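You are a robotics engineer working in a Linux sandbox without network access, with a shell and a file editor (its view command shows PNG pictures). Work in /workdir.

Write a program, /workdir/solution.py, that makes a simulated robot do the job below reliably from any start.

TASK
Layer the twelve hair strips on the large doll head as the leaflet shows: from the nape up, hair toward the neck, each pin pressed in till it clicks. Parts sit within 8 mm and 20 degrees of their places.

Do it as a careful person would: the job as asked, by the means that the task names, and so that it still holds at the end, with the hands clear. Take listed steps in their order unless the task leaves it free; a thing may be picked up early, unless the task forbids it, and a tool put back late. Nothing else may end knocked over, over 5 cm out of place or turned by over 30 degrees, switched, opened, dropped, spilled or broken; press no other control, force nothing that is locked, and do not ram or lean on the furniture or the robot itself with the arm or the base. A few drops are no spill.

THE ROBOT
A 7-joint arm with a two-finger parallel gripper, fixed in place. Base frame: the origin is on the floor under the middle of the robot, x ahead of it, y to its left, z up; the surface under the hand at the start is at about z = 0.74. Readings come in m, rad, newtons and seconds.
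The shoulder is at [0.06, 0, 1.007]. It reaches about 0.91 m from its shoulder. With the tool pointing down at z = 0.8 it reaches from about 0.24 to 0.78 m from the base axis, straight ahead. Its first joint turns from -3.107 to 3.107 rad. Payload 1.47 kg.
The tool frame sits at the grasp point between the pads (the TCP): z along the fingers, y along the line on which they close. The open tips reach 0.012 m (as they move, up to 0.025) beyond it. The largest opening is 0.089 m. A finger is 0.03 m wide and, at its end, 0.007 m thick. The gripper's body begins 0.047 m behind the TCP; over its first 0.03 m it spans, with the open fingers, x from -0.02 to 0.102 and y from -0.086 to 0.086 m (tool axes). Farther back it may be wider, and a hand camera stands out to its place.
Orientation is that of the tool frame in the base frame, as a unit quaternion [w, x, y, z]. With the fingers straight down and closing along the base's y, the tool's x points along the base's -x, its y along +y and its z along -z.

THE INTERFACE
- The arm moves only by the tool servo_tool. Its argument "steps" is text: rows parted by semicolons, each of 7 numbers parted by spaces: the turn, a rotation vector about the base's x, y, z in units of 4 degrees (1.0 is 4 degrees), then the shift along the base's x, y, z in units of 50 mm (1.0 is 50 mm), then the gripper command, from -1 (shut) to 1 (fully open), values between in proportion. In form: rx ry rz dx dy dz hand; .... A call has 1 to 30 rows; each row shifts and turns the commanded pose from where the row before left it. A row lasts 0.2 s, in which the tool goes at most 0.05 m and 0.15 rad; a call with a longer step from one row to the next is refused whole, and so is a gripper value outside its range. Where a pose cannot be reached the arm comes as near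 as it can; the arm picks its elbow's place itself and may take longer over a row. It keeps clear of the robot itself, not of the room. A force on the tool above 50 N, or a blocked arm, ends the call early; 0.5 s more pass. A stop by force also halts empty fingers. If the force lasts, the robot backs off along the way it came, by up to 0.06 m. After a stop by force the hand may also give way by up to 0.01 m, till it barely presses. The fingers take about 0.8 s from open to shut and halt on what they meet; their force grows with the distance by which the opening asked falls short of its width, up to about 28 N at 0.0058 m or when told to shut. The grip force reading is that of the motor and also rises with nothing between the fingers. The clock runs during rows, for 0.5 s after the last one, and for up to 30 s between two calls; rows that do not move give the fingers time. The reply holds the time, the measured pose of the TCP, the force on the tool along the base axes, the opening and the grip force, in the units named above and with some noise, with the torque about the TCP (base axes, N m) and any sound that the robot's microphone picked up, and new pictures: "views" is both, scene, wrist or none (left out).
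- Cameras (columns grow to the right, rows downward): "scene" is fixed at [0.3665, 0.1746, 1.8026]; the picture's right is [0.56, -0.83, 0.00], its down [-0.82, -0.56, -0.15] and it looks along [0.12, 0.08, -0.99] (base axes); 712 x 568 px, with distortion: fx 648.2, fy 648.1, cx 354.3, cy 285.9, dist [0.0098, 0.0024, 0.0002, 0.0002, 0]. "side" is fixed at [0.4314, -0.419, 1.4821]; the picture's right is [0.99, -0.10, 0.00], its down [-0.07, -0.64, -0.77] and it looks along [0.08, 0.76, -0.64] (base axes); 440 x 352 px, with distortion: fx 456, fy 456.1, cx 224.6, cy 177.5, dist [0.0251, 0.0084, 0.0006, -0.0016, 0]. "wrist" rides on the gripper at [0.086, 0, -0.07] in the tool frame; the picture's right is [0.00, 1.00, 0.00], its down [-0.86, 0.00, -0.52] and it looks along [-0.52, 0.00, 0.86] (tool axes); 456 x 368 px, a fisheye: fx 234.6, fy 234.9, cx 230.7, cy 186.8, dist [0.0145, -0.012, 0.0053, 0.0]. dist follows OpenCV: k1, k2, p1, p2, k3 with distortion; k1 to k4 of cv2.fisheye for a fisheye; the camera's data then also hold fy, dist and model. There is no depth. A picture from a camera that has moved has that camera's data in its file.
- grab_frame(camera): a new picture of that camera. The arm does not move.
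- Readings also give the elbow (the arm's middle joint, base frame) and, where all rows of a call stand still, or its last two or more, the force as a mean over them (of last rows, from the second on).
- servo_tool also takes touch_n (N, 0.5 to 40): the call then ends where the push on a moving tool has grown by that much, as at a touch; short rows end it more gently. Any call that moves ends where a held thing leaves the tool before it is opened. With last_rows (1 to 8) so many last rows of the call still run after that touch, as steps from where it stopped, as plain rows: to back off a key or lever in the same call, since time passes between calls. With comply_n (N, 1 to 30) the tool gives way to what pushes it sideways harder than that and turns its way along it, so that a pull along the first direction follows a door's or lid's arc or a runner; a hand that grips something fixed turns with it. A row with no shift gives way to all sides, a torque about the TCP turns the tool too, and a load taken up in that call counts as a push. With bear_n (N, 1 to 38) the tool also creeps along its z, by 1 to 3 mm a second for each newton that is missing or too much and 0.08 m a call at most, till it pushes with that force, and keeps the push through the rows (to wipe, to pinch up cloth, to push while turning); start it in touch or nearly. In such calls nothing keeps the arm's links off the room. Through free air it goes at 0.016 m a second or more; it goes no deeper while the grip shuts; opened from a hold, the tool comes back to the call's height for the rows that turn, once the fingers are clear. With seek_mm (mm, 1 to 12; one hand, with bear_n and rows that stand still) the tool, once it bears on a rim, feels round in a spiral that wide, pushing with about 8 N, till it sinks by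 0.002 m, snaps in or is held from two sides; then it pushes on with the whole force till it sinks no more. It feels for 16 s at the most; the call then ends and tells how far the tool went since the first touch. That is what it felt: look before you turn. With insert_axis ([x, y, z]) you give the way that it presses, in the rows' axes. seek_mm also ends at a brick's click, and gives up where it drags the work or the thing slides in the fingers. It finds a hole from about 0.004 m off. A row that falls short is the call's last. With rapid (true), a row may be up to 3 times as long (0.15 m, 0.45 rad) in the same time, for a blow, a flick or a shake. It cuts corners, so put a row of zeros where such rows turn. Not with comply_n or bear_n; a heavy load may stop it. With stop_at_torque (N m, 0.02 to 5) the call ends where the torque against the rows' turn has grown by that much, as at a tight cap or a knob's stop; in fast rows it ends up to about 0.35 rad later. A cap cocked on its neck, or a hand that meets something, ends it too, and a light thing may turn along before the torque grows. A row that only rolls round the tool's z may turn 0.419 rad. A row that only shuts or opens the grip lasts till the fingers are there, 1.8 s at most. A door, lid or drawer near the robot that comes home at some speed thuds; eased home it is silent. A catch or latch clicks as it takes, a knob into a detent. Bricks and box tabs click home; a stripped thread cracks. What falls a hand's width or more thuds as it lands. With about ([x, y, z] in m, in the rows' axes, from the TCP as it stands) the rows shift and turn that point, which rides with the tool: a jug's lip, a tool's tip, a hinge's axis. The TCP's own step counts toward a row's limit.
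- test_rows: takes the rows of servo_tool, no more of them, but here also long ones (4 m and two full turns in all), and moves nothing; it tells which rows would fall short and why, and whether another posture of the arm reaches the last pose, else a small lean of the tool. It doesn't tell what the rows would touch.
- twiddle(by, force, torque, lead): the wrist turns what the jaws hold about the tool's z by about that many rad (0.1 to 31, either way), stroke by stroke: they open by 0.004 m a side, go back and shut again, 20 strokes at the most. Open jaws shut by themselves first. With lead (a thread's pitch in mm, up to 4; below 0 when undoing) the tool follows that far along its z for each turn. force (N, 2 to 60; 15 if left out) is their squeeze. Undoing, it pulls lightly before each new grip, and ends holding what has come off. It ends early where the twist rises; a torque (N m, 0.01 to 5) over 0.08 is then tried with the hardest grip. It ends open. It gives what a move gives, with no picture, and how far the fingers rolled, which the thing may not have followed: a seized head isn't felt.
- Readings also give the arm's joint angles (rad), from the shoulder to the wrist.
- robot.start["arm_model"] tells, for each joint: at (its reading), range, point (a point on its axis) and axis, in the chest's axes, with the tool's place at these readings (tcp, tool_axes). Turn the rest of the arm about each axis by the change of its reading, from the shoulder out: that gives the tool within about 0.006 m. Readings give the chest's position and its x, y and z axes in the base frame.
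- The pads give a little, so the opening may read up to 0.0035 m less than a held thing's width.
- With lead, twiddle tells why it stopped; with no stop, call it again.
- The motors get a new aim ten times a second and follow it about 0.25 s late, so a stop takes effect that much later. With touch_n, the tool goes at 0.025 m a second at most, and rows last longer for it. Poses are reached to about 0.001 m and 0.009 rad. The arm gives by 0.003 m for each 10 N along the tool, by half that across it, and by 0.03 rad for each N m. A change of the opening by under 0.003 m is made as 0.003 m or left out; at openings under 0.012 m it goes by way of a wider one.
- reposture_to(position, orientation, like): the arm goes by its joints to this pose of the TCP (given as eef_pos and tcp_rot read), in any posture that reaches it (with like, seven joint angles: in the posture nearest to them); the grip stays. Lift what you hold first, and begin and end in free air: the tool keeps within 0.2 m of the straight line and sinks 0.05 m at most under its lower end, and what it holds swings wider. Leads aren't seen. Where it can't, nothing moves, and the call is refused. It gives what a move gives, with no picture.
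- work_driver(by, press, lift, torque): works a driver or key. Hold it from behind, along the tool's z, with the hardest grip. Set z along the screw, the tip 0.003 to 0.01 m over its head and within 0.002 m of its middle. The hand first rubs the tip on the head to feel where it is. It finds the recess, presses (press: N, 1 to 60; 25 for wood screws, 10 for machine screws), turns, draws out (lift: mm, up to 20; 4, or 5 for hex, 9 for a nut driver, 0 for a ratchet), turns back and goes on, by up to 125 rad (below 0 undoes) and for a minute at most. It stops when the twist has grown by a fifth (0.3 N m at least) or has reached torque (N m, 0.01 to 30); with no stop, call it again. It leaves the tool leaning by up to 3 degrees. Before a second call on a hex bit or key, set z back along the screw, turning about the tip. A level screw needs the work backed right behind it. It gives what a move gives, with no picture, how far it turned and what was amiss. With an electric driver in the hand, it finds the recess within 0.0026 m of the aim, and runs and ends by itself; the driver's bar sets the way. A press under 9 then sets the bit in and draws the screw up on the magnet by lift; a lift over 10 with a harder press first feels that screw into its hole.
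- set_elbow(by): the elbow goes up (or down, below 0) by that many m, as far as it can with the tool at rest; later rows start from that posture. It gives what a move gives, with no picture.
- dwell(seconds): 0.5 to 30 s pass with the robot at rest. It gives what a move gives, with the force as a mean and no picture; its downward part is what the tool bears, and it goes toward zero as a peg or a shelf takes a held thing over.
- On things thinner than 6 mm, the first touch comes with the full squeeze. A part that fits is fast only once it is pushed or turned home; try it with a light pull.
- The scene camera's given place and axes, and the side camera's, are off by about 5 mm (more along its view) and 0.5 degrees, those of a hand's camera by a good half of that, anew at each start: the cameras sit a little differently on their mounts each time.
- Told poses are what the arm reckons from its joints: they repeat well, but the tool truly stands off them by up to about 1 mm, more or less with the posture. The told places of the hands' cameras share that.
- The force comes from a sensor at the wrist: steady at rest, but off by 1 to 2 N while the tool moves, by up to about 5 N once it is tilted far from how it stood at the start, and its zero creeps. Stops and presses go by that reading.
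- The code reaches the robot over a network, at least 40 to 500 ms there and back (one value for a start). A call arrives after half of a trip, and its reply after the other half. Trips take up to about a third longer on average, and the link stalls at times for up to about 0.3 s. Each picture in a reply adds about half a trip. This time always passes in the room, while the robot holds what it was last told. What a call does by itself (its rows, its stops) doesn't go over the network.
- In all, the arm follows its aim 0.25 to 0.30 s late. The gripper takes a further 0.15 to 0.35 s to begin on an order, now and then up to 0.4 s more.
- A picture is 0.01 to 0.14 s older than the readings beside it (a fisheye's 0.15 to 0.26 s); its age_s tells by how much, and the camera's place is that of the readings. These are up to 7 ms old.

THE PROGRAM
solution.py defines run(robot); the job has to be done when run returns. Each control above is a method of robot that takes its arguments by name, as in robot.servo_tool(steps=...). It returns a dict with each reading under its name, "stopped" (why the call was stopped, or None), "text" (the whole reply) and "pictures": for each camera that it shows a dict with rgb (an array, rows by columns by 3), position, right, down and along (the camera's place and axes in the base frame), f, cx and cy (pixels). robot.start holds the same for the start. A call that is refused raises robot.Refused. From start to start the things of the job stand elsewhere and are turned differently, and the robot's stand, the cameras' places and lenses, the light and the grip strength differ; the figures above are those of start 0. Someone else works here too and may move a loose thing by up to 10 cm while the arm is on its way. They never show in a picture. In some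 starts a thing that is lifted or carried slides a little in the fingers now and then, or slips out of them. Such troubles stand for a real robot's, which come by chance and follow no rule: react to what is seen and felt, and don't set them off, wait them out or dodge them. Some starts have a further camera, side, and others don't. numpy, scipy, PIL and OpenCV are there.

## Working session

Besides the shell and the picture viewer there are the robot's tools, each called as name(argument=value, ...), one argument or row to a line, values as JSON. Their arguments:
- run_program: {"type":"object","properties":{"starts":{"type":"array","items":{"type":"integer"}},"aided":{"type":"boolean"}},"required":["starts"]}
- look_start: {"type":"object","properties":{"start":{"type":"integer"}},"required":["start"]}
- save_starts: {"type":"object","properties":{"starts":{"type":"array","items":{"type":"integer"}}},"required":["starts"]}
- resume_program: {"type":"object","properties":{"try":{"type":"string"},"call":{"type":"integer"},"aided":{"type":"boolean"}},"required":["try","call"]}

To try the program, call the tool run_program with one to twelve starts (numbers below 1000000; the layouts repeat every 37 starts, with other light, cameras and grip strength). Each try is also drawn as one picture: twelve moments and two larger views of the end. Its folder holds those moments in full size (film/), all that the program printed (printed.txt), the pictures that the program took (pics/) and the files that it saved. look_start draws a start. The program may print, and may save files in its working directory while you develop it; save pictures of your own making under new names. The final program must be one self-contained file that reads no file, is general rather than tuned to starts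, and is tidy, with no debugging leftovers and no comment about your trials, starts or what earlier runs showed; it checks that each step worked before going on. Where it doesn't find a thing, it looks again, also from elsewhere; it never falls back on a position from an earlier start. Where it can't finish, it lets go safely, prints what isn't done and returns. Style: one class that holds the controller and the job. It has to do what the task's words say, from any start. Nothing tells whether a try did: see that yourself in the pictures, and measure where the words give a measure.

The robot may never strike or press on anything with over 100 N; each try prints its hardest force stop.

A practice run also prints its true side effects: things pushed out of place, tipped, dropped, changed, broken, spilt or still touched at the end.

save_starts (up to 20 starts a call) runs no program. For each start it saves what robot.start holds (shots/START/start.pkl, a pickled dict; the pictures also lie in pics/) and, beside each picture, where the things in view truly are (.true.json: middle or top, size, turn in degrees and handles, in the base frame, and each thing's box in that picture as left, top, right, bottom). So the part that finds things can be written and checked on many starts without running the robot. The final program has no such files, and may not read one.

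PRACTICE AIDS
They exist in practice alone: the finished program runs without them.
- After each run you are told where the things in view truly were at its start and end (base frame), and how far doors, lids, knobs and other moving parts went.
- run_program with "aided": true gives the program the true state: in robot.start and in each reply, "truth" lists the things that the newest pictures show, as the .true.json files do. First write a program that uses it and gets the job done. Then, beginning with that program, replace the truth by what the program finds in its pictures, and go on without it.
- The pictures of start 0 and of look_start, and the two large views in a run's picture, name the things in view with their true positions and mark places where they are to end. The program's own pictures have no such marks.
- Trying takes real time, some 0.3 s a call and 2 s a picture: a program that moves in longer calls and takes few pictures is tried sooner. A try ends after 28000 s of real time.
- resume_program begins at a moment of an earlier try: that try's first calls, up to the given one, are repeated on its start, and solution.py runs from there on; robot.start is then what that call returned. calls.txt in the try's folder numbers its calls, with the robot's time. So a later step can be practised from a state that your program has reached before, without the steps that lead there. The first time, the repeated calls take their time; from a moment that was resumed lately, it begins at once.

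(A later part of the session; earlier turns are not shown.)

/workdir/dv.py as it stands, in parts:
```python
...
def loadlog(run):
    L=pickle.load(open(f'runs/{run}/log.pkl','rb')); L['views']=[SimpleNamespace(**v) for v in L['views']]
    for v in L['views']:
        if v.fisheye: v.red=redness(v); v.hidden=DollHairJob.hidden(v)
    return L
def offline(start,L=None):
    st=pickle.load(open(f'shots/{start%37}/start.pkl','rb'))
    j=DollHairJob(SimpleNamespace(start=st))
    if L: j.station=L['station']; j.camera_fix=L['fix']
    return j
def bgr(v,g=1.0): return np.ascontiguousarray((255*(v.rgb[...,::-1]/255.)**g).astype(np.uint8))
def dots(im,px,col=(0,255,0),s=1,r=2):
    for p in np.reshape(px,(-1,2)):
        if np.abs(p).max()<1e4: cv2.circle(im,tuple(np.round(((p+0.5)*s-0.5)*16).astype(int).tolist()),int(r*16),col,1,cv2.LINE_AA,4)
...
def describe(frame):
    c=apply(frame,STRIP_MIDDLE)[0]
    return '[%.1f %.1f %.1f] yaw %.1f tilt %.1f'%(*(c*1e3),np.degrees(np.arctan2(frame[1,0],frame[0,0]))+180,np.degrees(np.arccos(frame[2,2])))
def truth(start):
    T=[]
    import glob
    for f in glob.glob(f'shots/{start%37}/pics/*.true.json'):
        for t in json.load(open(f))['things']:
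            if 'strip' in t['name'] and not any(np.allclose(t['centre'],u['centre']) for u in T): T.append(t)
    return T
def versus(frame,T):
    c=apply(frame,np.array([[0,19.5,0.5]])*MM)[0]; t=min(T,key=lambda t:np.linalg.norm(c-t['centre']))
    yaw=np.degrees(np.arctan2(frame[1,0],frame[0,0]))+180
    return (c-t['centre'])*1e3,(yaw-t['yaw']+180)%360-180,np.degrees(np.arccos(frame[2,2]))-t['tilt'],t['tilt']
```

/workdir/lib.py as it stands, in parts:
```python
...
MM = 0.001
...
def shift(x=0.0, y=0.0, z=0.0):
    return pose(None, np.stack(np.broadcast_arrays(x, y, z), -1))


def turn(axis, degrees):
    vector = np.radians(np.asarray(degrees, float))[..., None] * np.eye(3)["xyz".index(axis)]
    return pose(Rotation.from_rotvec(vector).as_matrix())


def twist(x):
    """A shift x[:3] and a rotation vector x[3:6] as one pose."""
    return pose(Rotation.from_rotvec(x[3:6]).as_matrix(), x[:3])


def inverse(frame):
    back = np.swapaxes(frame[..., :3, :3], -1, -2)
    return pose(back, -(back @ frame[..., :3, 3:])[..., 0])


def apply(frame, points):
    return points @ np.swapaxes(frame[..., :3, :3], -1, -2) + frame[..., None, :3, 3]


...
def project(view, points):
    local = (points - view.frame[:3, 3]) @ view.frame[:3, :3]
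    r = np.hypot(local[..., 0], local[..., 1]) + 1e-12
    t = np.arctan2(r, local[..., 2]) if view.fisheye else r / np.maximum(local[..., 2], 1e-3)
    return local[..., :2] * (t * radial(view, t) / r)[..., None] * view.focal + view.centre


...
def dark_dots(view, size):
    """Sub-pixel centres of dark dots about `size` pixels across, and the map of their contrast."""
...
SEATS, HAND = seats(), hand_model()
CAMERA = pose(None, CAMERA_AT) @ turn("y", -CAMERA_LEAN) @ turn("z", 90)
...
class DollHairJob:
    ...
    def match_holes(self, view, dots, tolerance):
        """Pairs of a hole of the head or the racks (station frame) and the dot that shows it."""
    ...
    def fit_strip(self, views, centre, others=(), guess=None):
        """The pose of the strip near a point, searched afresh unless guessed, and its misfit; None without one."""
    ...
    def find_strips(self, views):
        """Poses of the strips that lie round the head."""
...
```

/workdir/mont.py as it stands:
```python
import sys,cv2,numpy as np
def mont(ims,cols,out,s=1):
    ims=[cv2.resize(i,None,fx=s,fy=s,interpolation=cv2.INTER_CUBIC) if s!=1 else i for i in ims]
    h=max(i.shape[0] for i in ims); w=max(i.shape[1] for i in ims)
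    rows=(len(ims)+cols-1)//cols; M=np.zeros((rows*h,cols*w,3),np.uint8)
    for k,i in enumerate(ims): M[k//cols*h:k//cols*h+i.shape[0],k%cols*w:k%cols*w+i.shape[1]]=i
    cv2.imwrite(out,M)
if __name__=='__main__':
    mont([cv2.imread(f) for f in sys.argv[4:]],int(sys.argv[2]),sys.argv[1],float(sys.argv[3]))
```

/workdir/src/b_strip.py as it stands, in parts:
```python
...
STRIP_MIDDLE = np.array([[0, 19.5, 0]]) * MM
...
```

```bash
cd /workdir; for s in 1 10 18 28; do echo == $s; grep -v "inspect 2 [123]" runs/011_start$s/notes.txt | cut -d' ' -f2- | sed 's/mm//g' | cut -c1-150; done
```

```text
== 1
calib True [0.4323, 0.359, 0.7399]
13
DRAG [186.0, 113.0, 11.0] tilt 5 lean 0 0 way [0.0 -70.0 0.0] in strip [-26.3 -64.9 0.3] -4.7
pressed 0.5 [-0.2 -0.6 2.6]
dragged [-0.4 -69.3 -1.3] [-30.0 30.0 -0.1]
inspect 2 40.0 <485.6 532.8 747.4 y-148 t46> <482.1 501.4 750.8 y-158 t5>
MOVED [3.1 -37.9 -3.4] turned 42 tilt 46
DRAG [-76.0, -80.0, 4.0] tilt 18 lean 0 0 way [-43.3 -25.0 0.0] in strip [35.5 -33.9 -9.5] -2.3
pressed 0.2 [-0.7 -0.8 2.5]
dragged [-42.3 -25.7 -1.9] [50.0 -0.3 -40.0]
MOVED [-15.8 -7.2 3.6] turned 48 tilt 46
no drag <212.8 483.7 751.5 y80 t172>
DRAG [126.0, -181.0, 10.0] tilt 57 lean 0 0 way [-15.5 -58.0 0.0] in strip [7.8 -57.7 14.5] -3.8
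pressed -0.0 [10.0 -0.2 1.6]
dragged [-16.7 -58.3 -1.1] [80.0 -0.2 -0.1]
inspect 2 inf None <632.6 262.9 749.4 y151 t57>
inspect 3 inf None <632.6 262.9 749.4 y151 t57>
MOVED [0.3 -2.0 -2.0] turned 13 tilt 45
DRAG [193.0, 28.0, 4.0] tilt 17 lean 0 0 way [-30.0 -52.0 0.0] in strip [59.9 -2.1 1.8] -3.6
pressed 1.7 [-0.1 -30.0 1.9]
dragged [-30.6 -51.9 -1.1] [0.1 70.0 -90.0]
inspect 2 inf None <517.6 464.1 744.0 y61 t17>
inspect 3 inf None <517.6 464.1 744.0 y61 t17>
MOVED [0.8 0.8 0.0] turned 1 tilt 17
DRAG [77.0, -72.0, 4.0] tilt 17 lean 0 0 way [12.5 21.7 0.0] in strip [5.4 23.3 7.4] -1.0
pressed 0.2 [-0.3 -0.3 2.2]
dragged [12.1 21.3 -1.3] [90.0 -0.2 -10.0]
MOVED [0.2 -0.3 0.0] turned 3 tilt 18
== 10
calib True [0.503, 0.2181, 0.7395]
12
DRAG [205.0, -145.0, 15.0] tilt 7 lean 0 -12 way [-70.0 0.0 0.0] in strip [48.5 -50.1 6.2] -7.4
pressed 0.7 [-0.6 -0.5 2.5]
dragged [-69.5 -0.4 -1.2] [-60.0 -10.0 -0.2]
inspect 2 inf None <681.2 261.6 754.6 y46 t7>
inspect 3 inf None <681.2 261.6 754.6 y46 t7>
MOVED [-1.1 -0.0 0.1] turned 1 tilt 7
DRAG [-32.0, 93.0, 4.0] tilt 17 lean 0 -24 way [-49.5 -49.5 0.0] in strip [-0.2 66.8 20.8] -1.5
pressed -0.9 [-1.0 -1.7 3.0]
dragged [-50.6 -50.3 -1.2] [0.0 -0.1 40.0]
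inspect 2 inf None <364.1 210.9 743.5 y-45 t17>
inspect 3 inf None <364.1 210.9 743.5 y-45 t17>
MOVED [-1.2 -0.2 -0.2] turned 2 tilt 18
DRAG [-81.0, -79.0, 4.0] tilt 18 lean 0 0 way [-31.8 -31.8 0.0] in strip [-41.8 -16.1 -4.7] -3.0
pressed 1.5 [0.7 -0.2 1.9]
dragged [-31.5 -32.0 -1.7] [90.0 0.2 -0.1]
inspect 2 inf None <470.7 72.9 743.2 y-157 t18>
inspect 3 inf None <470.7 72.9 743.2 y-157 t18>
MOVED [-0.8 -0.7 -0.0] turned 5 tilt 18
DRAG [-120.0, 38.0, 7.0] tilt 47 lean 0 0 way [-24.7 24.7 0.0] in strip [-12.5 30.3 12.4] -2.3
pressed 0.3 [0.1 0.4 2.3]
dragged [-25.6 24.8 -2.2] [0.1 10.0 -0.2]
MOVED [-3.6 4.7 -0.0] turned 3 tilt 45
DRAG [86.0, -30.0, 4.0] tilt 18 lean 0 0 way [58.0 15.5 0.0] in strip [-21.8 53.2 17.1] -3.3
pressed 1.1 [0.4 0.1 1.1]
dragged [57.2 15.7 -0.8] [-0.2 -0.2 -0.1]
inspect 2 inf None <642.7 273.8 743.3 y84 t18>
inspect 3 inf None <642.7 273.8 743.3 y84 t18>
MOVED [-0.2 0.1 0.0] turned 0 tilt 18
DRAG [-52.0, -181.0, 8.0] tilt 46 lean 0 0 way [21.2 -21.2 0.0] in strip [20.4 -6.2 21.1] -2.9
pressed -0.1 [-0.3 0.1 2.1]
dragged [22.5 -21.4 0.8] [1.4 -0.1 4.1]
inspect 2 51.3 <617.1 32.3 750.4 y-38 t173> <618.0 32.6 747.0 y148 t46>
inspect 3 45.3 <617.3 32.4 750.4 y-38 t173> <618.0 32.6 747.0 y148 t46>
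MOVED [21.8 -21.6 3.4] turned 134 tilt 173
== 18
calib True [0.6106, 0.2462, 0.7401]
11
DRAG [137.0, 211.0, 4.0] tilt 18 lean 0 -36 way [-70.0 0.0 0.0] in strip [58.7 -36.3 -11.6] -4.1
pressed -1.8 [-0.4 0.5 4.4]
dragged [-70.6 -0.9 -4.2] [-40.0 -0.1 -0.1]
inspect 2 inf None <675.4 457.1 743.8 y33 t18>
inspect 3 inf None <675.4 457.1 743.8 y33 t18>
MOVED [-7.0 -1.5 3.8] turned 51 tilt 47
   go failed [0.75, 0.218, 0.789] [0.687, 0.459, 0.784] [0.71, 1.204, -0.065, 0.778, -0.202, 0.902, 0.799]
DRAG [180.0, 38.0, 4.0] tilt 18 lean 0 -24 way [-49.5 -49.5 0.0] in strip [-69.5 -7.8 -1.9] -3.8
pressed -2.1 [0.3 0.5 2.5]
dragged [-51.2 -50.5 -1.6] [-50.0 -70.0 0.3]
inspect 2 inf None <739.5 234.7 743.9 y-142 t18>
inspect 3 inf None <739.5 234.7 743.9 y-142 t18>
MOVED [-3.5 -3.4 3.7] turned 51 tilt 48
inspect 2 43.2 <792.0 159.7 747.6 y-12 t46> <792.6 160.3 747.8 y-10 t48>
DRAG [181.0, -88.0, 7.0] tilt 46 lean 0 -12 way [-62.8 16.8 0.0] in strip [45.1 -1.4 46.8] -4.9
pressed -3.1 [0.3 -0.7 3.7]
dragged [-65.2 18.4 -3.7] [0.1 40.0 -40.0]
inspect 2 inf None <726.8 178.1 747.6 y-12 t46>
inspect 3 inf None <726.8 178.1 747.6 y-12 t46>
MOVED [0.2 0.0 0.5] turned 2 tilt 46
inspect 2 71.0 <707.9 265.2 743.8 y-42 t18> <706.9 266.5 743.8 y-42 t18>
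inspect 3 61.8 <706.7 265.3 743.8 y-41 t18> <706.9 266.5 743.8 y-42 t18>
DRAG [96.0, 18.0, 4.0] tilt 18 lean 0 0 way [25.0 -43.3 0.0] in strip [-47.4 15.3 4.8] -0.5
pressed 3.7 [1.1 0.3 1.4]
dragged [25.9 -42.6 -1.5] [0.1 80.0 -10.0]
inspect 2 inf None <732.6 222.7 743.8 y-41 t18>
inspect 3 inf None <732.6 222.7 743.8 y-41 t18>
inspect 2 71.9 <707.7 265.1 743.8 y-42 t18> <706.7 265.3 743.8 y-41 t18>
inspect 3 58.8 <706.6 265.2 743.8 y-41 t18> <706.7 265.3 743.8 y-41 t18>
MOVED [-0.1 -0.2 0.0] turned 0 tilt 18
inspect 2 57.0 <624.7 339.4 747.5 y-126 t45> <623.1 340.0 747.5 y-126 t46>
inspect 3 57.4 <624.1 339.2 747.4 y-124 t44> <623.1 340.0 747.5 y-126 t46>
DRAG [14.0, 93.0, 7.0] tilt 44 lean 0 12 way [-4.3 -2.5 0.0] in strip [-3.2 2.2 3.1] -0.1
pressed -1.6 [80.0 0.2 1.9]
dragged [-2.8 -3.7 1.0] [2.5 -0.4 3.4]
inspect 2 58.9 <622.5 338.8 747.5 y-128 t45> <621.3 335.5 747.4 y-124 t44>
inspect 3 58.1 <623.0 339.5 747.5 y-129 t47> <621.3 335.5 747.4 y-124 t44>
MOVED [-1.1 0.3 0.1] turned 5 tilt 47
inspect 2 70.8 <762.0 23.1 739.7 y-91 t7> <764.4 22.8 739.0 y-94 t5>
inspect 3 67.3 <762.1 22.0 738.8 y-91 t5> <764.4 22.8 739.0 y-94 t5>
inspect 4 62.4 <761.9 22.3 738.8 y-91 t5> <764.4 22.8 739.0 y-94 t5>
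DRAG [149.0, -225.0, -1.0] tilt 5 lean 0 0 way [-70.0 0.0 0.0] in strip [-1.3 69.7 5.8] -3.3
pressed -0.5 [-0.1 -0.2 1.7]
dragged [-70.0 0.0 -1.3] [0.4 -50.0 -40.0]
inspect 2 inf None <691.9 22.3 738.8 y-91 t5>
inspect 3 inf None <691.9 22.3 738.8 y-91 t5>
inspect 2 55.8 <760.7 23.0 739.4 y-92 t6> <761.9 22.3 738.8 y-91 t5>
inspect 3 53.8 <760.9 22.3 738.9 y-92 t5> <761.9 22.3 738.8 y-91 t5>
MOVED [-0.9 -0.0 0.1] turned 2 tilt 5
== 28
calib True [0.4685, 0.2533, 0.7399]
12
DRAG [204.0, -85.0, 4.0] tilt 18 lean 0 0 way [-67.6 18.1 0.0] in strip [-35.0 57.6 18.8] -4.3
pressed 1.5 [-0.3 30.0 2.5]
dragged [-67.3 18.4 -1.6] [-0.2 -30.0 20.0]
inspect 2 inf None <605.1 357.1 743.7 y-135 t18>
inspect 3 inf None <605.1 357.1 743.7 y-135 t18>
MOVED [0.1 0.6 -0.2] turned 1 tilt 18
DRAG [-3.0, -94.0, 4.0] tilt 17 lean -24 0 way [35.0 60.6 0.0] in strip [-7.6 66.6 20.3] -1.4
pressed -1.6 [-0.2 -0.1 1.5]
dragged [35.7 59.6 -0.8] [-60.0 -0.1 -0.2]
inspect 2 inf None <568.8 245.1 743.9 y144 t17>
inspect 3 inf None <568.8 245.1 743.9 y144 t17>
MOVED [-0.2 -0.7 -0.2] turned 2 tilt 18
   swing False [0.61, 0.17, 0.01, 1.99, -0.02, 1.15, -0.16] [0.576, 0.152, 0.049, 1.995, -0.037, 1.147, -0.152]
   go failed [0.273, 0.232, 0.799] [0.44, 0.266, 0.912] [0.576, 0.152, 0.049, 1.995, -0.037, 1.147, -0.152]
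DRAG [-74.0, 145.0, 15.0] tilt 5 lean 0 0 way [-16.8 -62.8 0.0] in strip [-56.2 -32.3 5.2] -4.0
pressed 1.8 [-0.5 -0.2 2.5]
dragged [-17.7 -63.7 -1.9] [-0.2 0.4 10.0]
inspect 2 inf None <295.6 238.8 754.6 y-135 t5>
inspect 3 inf None <295.6 238.8 754.6 y-135 t5>
MOVED [-0.3 -0.6 -0.2] turned 1 tilt 5
no drag <369.2 274.4 751.1 y116 t172>
DRAG [-93.0, -83.0, 4.0] tilt 18 lean 0 0 way [-28.3 -28.3 0.0] in strip [39.7 -5.1 -1.3] -3.2
pressed -0.1 [-0.9 -0.6 2.5]
dragged [-28.2 -28.6 -1.3] [0.0 0.2 -10.0]
inspect 2 inf None <433.3 100.1 743.7 y53 t18>
inspect 3 inf None <433.3 100.1 743.7 y53 t18>
MOVED [2.3 1.6 0.1] turned 3 tilt 18
DRAG [63.0, 88.0, 4.0] tilt 18 lean 0 0 way [67.6 18.1 0.0] in strip [-61.6 -32.0 -8.9] -1.3
pressed 1.7 [-0.3 0.9 2.4]
dragged [67.0 18.4 -0.9] [0.3 -60.0 0.1]
inspect 2 inf None <517.1 378.3 743.9 y-13 t18>
inspect 3 inf None <517.1 378.3 743.9 y-13 t18>
MOVED [0.9 -0.3 -0.1] turned 10 tilt 18
```

```bash
cd /workdir && cat > t22.py <<'E'
from dv import *
run=sys.argv[1]; st=int(run.split('start')[1]); L=loadlog(run); j=offline(st,L); V=[v for v in L['views'] if v.tag=='survey'][:5]; T=truth(st)
F=j.find_strips(V); ims=[]
for v in V:
    im=bgr(v,0.8); im=cv2.resize(im,None,fx=1.3,fy=1.3,interpolation=cv2.INTER_CUBIC)
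    for f in F: dots(im,project(v,apply(f,STRIP_MIDDLE)),(0,255,0),1.3,3)
    for t in T: dots(im,project(v,np.array(t['centre'])),(255,0,0),1.3,6)
    ims.append(im[20:400,40:560])
for f in F:
    d,dy,dt,tl=versus(f,T); print(describe(f),d.round(1),'dyaw %.1f dtilt %.1f tilt %d'%(dy,dt,tl),'%.0f'%j.fit_strip(V,apply(f,STRIP_MIDDLE)[0],[g for g in F if g is not f],f)[1])
C=[v for v in L['views'] if v.tag!='survey']
if len(sys.argv)>2: ims.append(cv2.resize(bgr(C[int(sys.argv[2])],0.8),None,fx=1.3,fy=1.3)[20:400,40:560])
mont(ims,3,'v/a.png')
E
OMP_NUM_THREADS=1 python t22.py 011_start18 14;  cp v/a.png v/b.png; OMP_NUM_THREADS=1 python t22.py 011_start1 | tail -3
```

```text
[792.6 160.3 747.8] yaw 349.8 tilt 48.0 [ 1.3 -1.6  0.1] dyaw 1.8 dtilt 1.0 tilt 47 44
[572.0 453.2 743.9] yaw 51.7 tilt 18.0 [ 0.1 -3.9  0.3] dyaw 0.7 dtilt 0.0 tilt 18 35
[483.3 288.2 748.9] yaw 58.8 tilt 4.8 [ 0.3 -3.8 -0.6] dyaw -0.2 dtilt 3.8 tilt 1 25
[706.9 266.5 743.8] yaw 318.1 tilt 18.1 [-0.2 -0.6  0.3] dyaw 0.1 dtilt 0.1 tilt 18 33
[743.9 456.5 744.0] yaw 32.7 tilt 17.7 [-1.  -2.7  0.5] dyaw 1.7 dtilt -0.3 tilt 18 55
[790.0 287.0 744.1] yaw 216.2 tilt 17.5 [-0.1 -1.8  0.5] dyaw -1.8 dtilt -0.5 tilt 18 32
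[691.3 188.7 743.8] yaw 41.2 tilt 18.1 [ 0.4 -0.5  0.3] dyaw 0.2 dtilt 0.1 tilt 18 22
[764.4 22.9 739.3] yaw 266.4 tilt 5.7 [ 2.3 -2.1 -0.2] dyaw -0.6 dtilt -0.3 tilt 6 70
[488.3 189.7 747.5] yaw 117.8 tilt 47.6 [ 0.4 -2.6 -0.1] dyaw -0.2 dtilt 0.6 tilt 47 30
[623.1 340.0 747.5] yaw 233.6 tilt 46.4 [-0.1 -1.3 -0.1] dyaw 2.6 dtilt -0.6 tilt 47 27
[494.1 380.5 747.3] yaw 165.1 tilt 41.8 [-0.2 -1.4 -0.3] dyaw 7.1 dtilt -5.2 tilt 47 32
[482.2 569.5 750.5] yaw 200.5 tilt 2.3 [-0.8 -1.5  0. ] dyaw -1.5 dtilt 0.3 tilt 2 42
[649.9 321.6 749.4] yaw 158.4 tilt 64.7 [ 0.3  0.4 -0.4] dyaw 2.4 dtilt 4.7 tilt 60 57
[212.8 483.7 751.5] yaw 80.3 tilt 171.6 [-32.3   8.7   7. ] dyaw -49.7 dtilt 153.6 tilt 18 421
```

View /workdir/v/b.png

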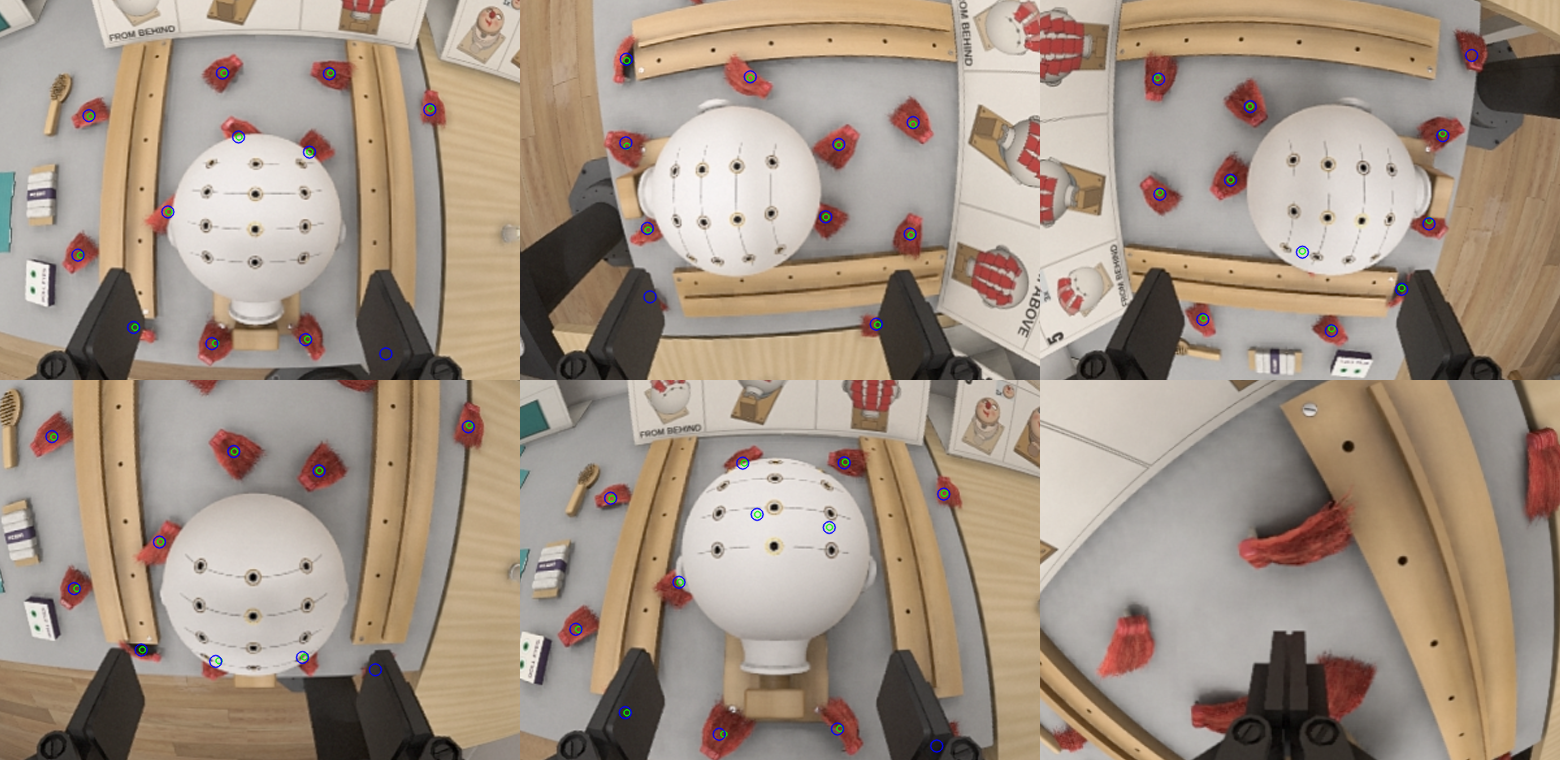

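```bash
cd /workdir && cat > t23.py <<'E'
from dv import *
for run in sys.argv[1:]:
    st=int(run.split('start')[1]); L=loadlog(run); j=offline(st,L); V=[v for v in L['views'] if v.fisheye]
    print(run,j.station[:3,3],Rotation.from_matrix(j.station[:3,:3]).as_euler('ZYX',degrees=True)[0],j.camera_fix[:3,3]*1e3,Rotation.from_matrix(j.camera_fix[:3,:3]).as_rotvec(degrees=True))
    top=apply(j.station,SEATS[4:5,:3,3])[0]
    for v in V[:16]:
        v.frame=v.told@j.camera_fix
        d=dark_dots(v,np.clip(v.focal[0]*4.5*MM/np.linalg.norm(top-v.frame[:3,3]),3,8))[0]
        h,s=j.match_holes(v,d,5.0); e=project(v,apply(j.station,h))-s; hd=h[:,2]>0.05
        if len(h): print('  ',v.tag,hd.sum(),(~hd).sum(),'head',e[hd].mean(0).round(2) if hd.any() else '','rack',e[~hd].mean(0).round(2) if (~hd).any() else '','rms %.2f'%np.sqrt((e**2).mean()),(v.told@inverse(CAMERA))[:3,:3].round(2)[:,0])
E
OMP_NUM_THREADS=1 python t23.py 011_start18 011_start10; head -16 runs/011_start18/full.txt
```

```text
011_start18 [0.6106 0.2462 0.7401] 0.48343029300122553 [ 2.9187  3.2023 -0.1366] [-0.0201  0.4733 -0.751 ]
   survey 10 9 head [-0.64  0.19] rack [-0.82  0.04] rms 0.56 [ 0.82 -0.    0.57]
   survey 8 10 head [0.11 0.02] rack [0.49 0.24] rms 0.34 [0.09 0.98 0.17]
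   survey 8 12 head [ 0.2  -0.25] rack [-0.03 -0.14] rms 0.20 [ 0.09 -0.98  0.17]
   survey 7 10 head [0.5  0.13] rack [ 0.63 -0.1 ] rms 0.44 [ 1.   -0.    0.08]
   survey 7 5 head [-0.32 -0.15] rack [-1.25  0.12] rms 0.63 [ 0.62 -0.    0.79]
    0 3 head  rack [-0.85  2.87] rms 2.13 [ 0.94 -0.    0.34]
    0 4 head  rack [3.76 0.11] rms 2.71 [-0.47 -0.81 -0.34]
    0 1 head  rack [ 3.06 -1.61] rms 2.44 [-0.47 -0.81 -0.35]
    0 4 head  rack [-0.66  1.78] rms 1.36 [0.87 0.5  0.  ]
    0 1 head  rack [ 1.01 -3.23] rms 2.39 [-0.94  0.   -0.34]
    0 4 head  rack [-1.07  2.56] rms 1.98 [ 0.94 -0.    0.34]
    0 4 head  rack [-1.07  2.18] rms 1.75 [0.94 0.   0.34]
    0 1 head  rack [1.48 2.75] rms 2.21 [-0.81 -0.47 -0.34]
    0 1 head  rack [0.95 1.82] rms 1.45 [-0.47 -0.81 -0.34]
011_start10 [0.503  0.2181 0.7395] 45.29609906955026 [ 0.2857 -1.7756  0.67  ] [-0.0004 -0.0176 -0.2531]
   survey 10 4 head [0.24 0.15] rack [-0.05  0.08] rms 0.26 [0.58 0.58 0.58]
   survey 7 9 head [-0.2   0.11] rack [ 0.26 -0.14] rms 0.54 [-0.63  0.75  0.18]
   survey 7 5 head [0.15 0.2 ] rack [-0.05  0.08] rms 0.16 [ 0.75 -0.63  0.17]
   survey 7 8 head [-0.05 -0.16] rack [ 0.08 -0.35] rms 0.26 [0.7  0.71 0.08]
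   survey 7 2 head [-0.14 -0.27] rack [-0.46  0.  ] rms 0.28 [0.44 0.44 0.79]
    0 1 head  rack [-1.19  0.66] rms 0.96 [ 1. -0. -0.]
    0 1 head  rack [2.47 0.64] rms 1.80 [-0.47 -0.81 -0.34]
    0 1 head  rack [1.12 0.03] rms 0.79 [-0.47 -0.81 -0.34]
    0 2 head  rack [-0.22 -0.54] rms 0.43 [ 0.48  0.81 -0.34]
    0 2 head  rack [-0.24  0.79] rms 0.65 [ 0.81 -0.47 -0.34]
    0 2 head  rack [-1.04  0.35] rms 0.80 [ 1. -0. -0.]
    0 1 head  rack [1.88 0.97] rms 1.50 [-0.81 -0.47 -0.34]
    0 2 head  rack [0.3  0.28] rms 0.29 [ 0.5   0.86 -0.  ]
    0 4 head  rack [ 0.02 -0.16] rms 0.20 [-0.81  0.47 -0.35]
    0 1 head  rack [1.71 0.3 ] rms 1.22 [ 0.47  0.81 -0.34]
    0 1 head  rack [-1.03  0.5 ] rms 0.81 [-0.94 -0.   -0.34]
0 0.0 [ 0.3852 -0.0721  1.0714] [0. 0. 0.] 0.0888 
1 3.9 [0.5637 0.2473 0.957 ] [ 0.2 -0.6 -0.3] 0.0888 
3 9.1 [0.6383 0.2357 0.969 ] [-0.3  0.   0.5] 0.0888 
5 15.5 [0.6387 0.2579 0.9693] [0.2 0.4 0. ] 0.0888 
7 19.0 [0.6189 0.2469 0.9518] [-0.1  0.1 -0.4] 0.0888 
9 22.9 [0.5056 0.2468 0.9019] [-0.1 -0.9  0. ] 0.0888 
11 40.3 [0.624  0.3322 0.9367] [-0.4 -0.9 -0.3] 0.0888 
12 42.1 [0.6404 0.4566 0.8214] [-0.5 -0.5 -0.2] 0.0888 
13 43.4 [0.6406 0.4567 0.8018] [-0.2  0.   0. ] 0.0888 
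15 45.5 [0.6407 0.4567 0.8225] [-0.4 -0.1  0. ] 0.0888 
16 48.4 [0.7211 0.4164 0.8934] [-0.6  0.   0.3] 0.0888 
18 53.6 [0.7211 0.4167 0.8936] [-0.55 -0.07  0.24] 0.0 
19 55.9 [0.7243 0.4456 0.8226] [-0.4 -0.8  0.4] 0.0 
20 57.1 [0.7246 0.4452 0.8118] [-0.5 -0.8  0.5] 0.0 
21 59.5 [0.7392 0.4532 0.789 ] [-0.52 -0.47  0.29] 0.0 
22 62.3 [0.7398 0.4537 0.7774] [-0.6 -0.3  3.3] 0.0 
```

```bash
cd /workdir && cat > t24.py <<'E'
from dv import *
for run in sys.argv[1:]:
    st=int(run.split('start')[1]); L=loadlog(run); j=offline(st,L); V=[v for v in L['views'] if v.fisheye]
    top=apply(j.station,SEATS[4:5,:3,3])[0]; S=j.station; f0=j.camera_fix
    D=[dark_dots(v,np.clip(v.focal[0]*4.5*MM/np.linalg.norm(top-v.frame[:3,3]),3,8))[0] for v in V]
    def adopt(x):
        j.camera_fix=f0@twist(x[:6]*1e-3); j.station=S@shift(*x[6:9]*1e-3)@turn('z',x[9])
        for v in V: v.frame=v.told@j.camera_fix
    def res(x):
        adopt(x); return np.concatenate([(project(v,apply(j.station,h))-s).ravel() for v,(h,s) in zip(V,P)]+[x[8:9]])
    x=np.zeros(10); adopt(x)
    for tol in (5,3,2.5):
        P=[j.match_holes(v,d,tol) for v,d in zip(V,D)]
        r=least_squares(res,x,loss='soft_l1',f_scale=0.5); x=r.x; adopt(x)
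    print(run,'first',S[:3,3],'%.2f'%Rotation.from_matrix(S[:3,:3]).as_euler('ZYX',degrees=True)[0],(f0[:3,3]*1e3).round(1),Rotation.from_matrix(f0[:3,:3]).as_rotvec(degrees=True).round(2))
    print('      all  ',j.station[:3,3],'%.2f'%Rotation.from_matrix(j.station[:3,:3]).as_euler('ZYX',degrees=True)[0],(j.camera_fix[:3,3]*1e3).round(1),Rotation.from_matrix(j.camera_fix[:3,:3]).as_rotvec(degrees=True).round(2),'rms %.2f n %d'%(np.sqrt((r.fun**2).mean()),len(r.fun)/2))
    print('      ',' '.join('%.1f,%.1f'%tuple((project(v,apply(j.station,h))-s).mean(0)) for v,(h,s) in list(zip(V,P))[:22] if len(h)))
E
OMP_NUM_THREADS=1 python t24.py 011_start18 011_start10 011_start28 011_start1 010_start27 008_start27
```

```text
011_start18 first [0.6106 0.2462 0.7401] 0.48 [ 2.9  3.2 -0.1] [-0.02  0.47 -0.75]
      all   [0.6104 0.2463 0.74  ] -0.15 [3.8 3.3 0.2] [-0.02  0.24 -0.16] rms 0.61 n 165
       -0.8,0.2 -0.1,0.3 -0.0,-0.5 0.3,0.0 -1.4,0.1 -0.3,-0.2 0.1,-0.2 -0.3,-0.3 0.1,-0.3 0.1,0.1 -0.4,-0.3 0.2,-0.9 -1.0,0.4 -0.3,0.1 -0.6,0.7 1.4,-0.6 -0.9,0.8 0.5,-0.1
011_start10 first [0.503  0.2181 0.7395] 45.30 [ 0.3 -1.8  0.7] [-0.   -0.02 -0.25]
      all   [0.503  0.2182 0.7395] 45.11 [ 0.5 -1.9  0.5] [-0.01 -0.08 -0.08] rms 0.29 n 116
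       0.2,0.1 -0.0,0.3 -0.0,0.1 0.0,-0.2 -0.4,-0.2 -0.4,0.5 1.2,-0.3 -0.4,-0.3 -0.1,0.1 0.2,0.4 -0.3,0.2 -0.2,0.7 -0.2,-0.1 0.3,-0.1 0.3,-0.3 -0.5,0.6 0.1,0.1 0.0,-0.2 0.1,0.1 0.3,-0.6 0.2,-0.1
011_start28 first [0.4685 0.2533 0.7399] 45.29 [-0.2  1.7 -2.5] [ 0.26  0.32 -0.32]
      all   [0.4684 0.2533 0.74  ] 45.01 [-0.2  1.8 -2.9] [ 0.27  0.29 -0.05] rms 0.41 n 156
       0.1,0.1 -0.0,0.0 0.0,-0.1 -0.0,0.1 -0.4,0.0 0.4,-0.1 -1.1,0.3 -0.5,-0.3 0.6,-0.5 -0.6,1.7 -0.1,-0.5 0.1,-0.0 0.4,-0.1 -0.2,0.1 0.2,-0.2 0.1,-0.1 0.0,0.0 -0.4,-0.2 0.3,0.1
011_start1 first [0.4323 0.359  0.7399] 45.25 [ 1.9 -2.3 -4. ] [0.19 0.46 0.14]
      all   [0.4322 0.359  0.7401] 45.06 [ 2.1 -2.4 -4.4] [0.14 0.39 0.36] rms 0.27 n 120
       -0.1,0.1 0.1,0.2 0.1,-0.0 0.1,-0.1 -0.2,-0.1 0.4,0.6 0.3,0.0 0.0,-0.2 0.2,0.2 -0.0,-0.7 0.0,0.3 0.1,0.1 -0.5,-0.2 -0.2,0.2 -0.2,-0.3 -0.2,0.4 0.2,-0.2 -0.0,-0.2
010_start27 first [0.3016 0.4594 0.7405] 89.98 [-1.8 -0.3 -4.5] [-0.08  0.1  -0.18]
      all   [0.3019 0.4602 0.7403] 90.04 [-1.8 -2.2 -4.3] [-0.5   0.1  -0.22] rms 0.58 n 342
       0.4,-0.0 -0.1,0.5 -0.2,0.1 0.2,0.0 0.3,0.5 -0.4,1.9 1.1,1.7 0.0,-0.2 0.8,1.9 -0.4,0.1 -0.1,-0.3 -0.5,0.5 -0.6,-0.5 0.3,-0.5 0.1,-0.1 -0.7,-0.4 -0.2,-1.4
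008_start27 first [0.3017 0.4593 0.7409] 89.55 [-1.4 -0.  -4.7] [-0.04 -0.04  0.21]
      all   [0.3019 0.4604 0.7403] 90.01 [-1.6 -1.  -4.4] [-0.24  0.08 -0.21] rms 0.71 n 172
       -0.0,-0.5 0.2,-0.1 -0.8,-0.0 0.3,-0.2 0.5,0.1 -1.8,0.6 -1.5,-0.5 0.5,0.1 0.2,0.6 0.1,0.6 -0.0,0.4 -0.9,0.3 -0.8,0.3 -1.2,0.3 -0.5,0.0 -0.3,0.2 0.3,0.1 0.1,0.3 -0.1,0.8
```

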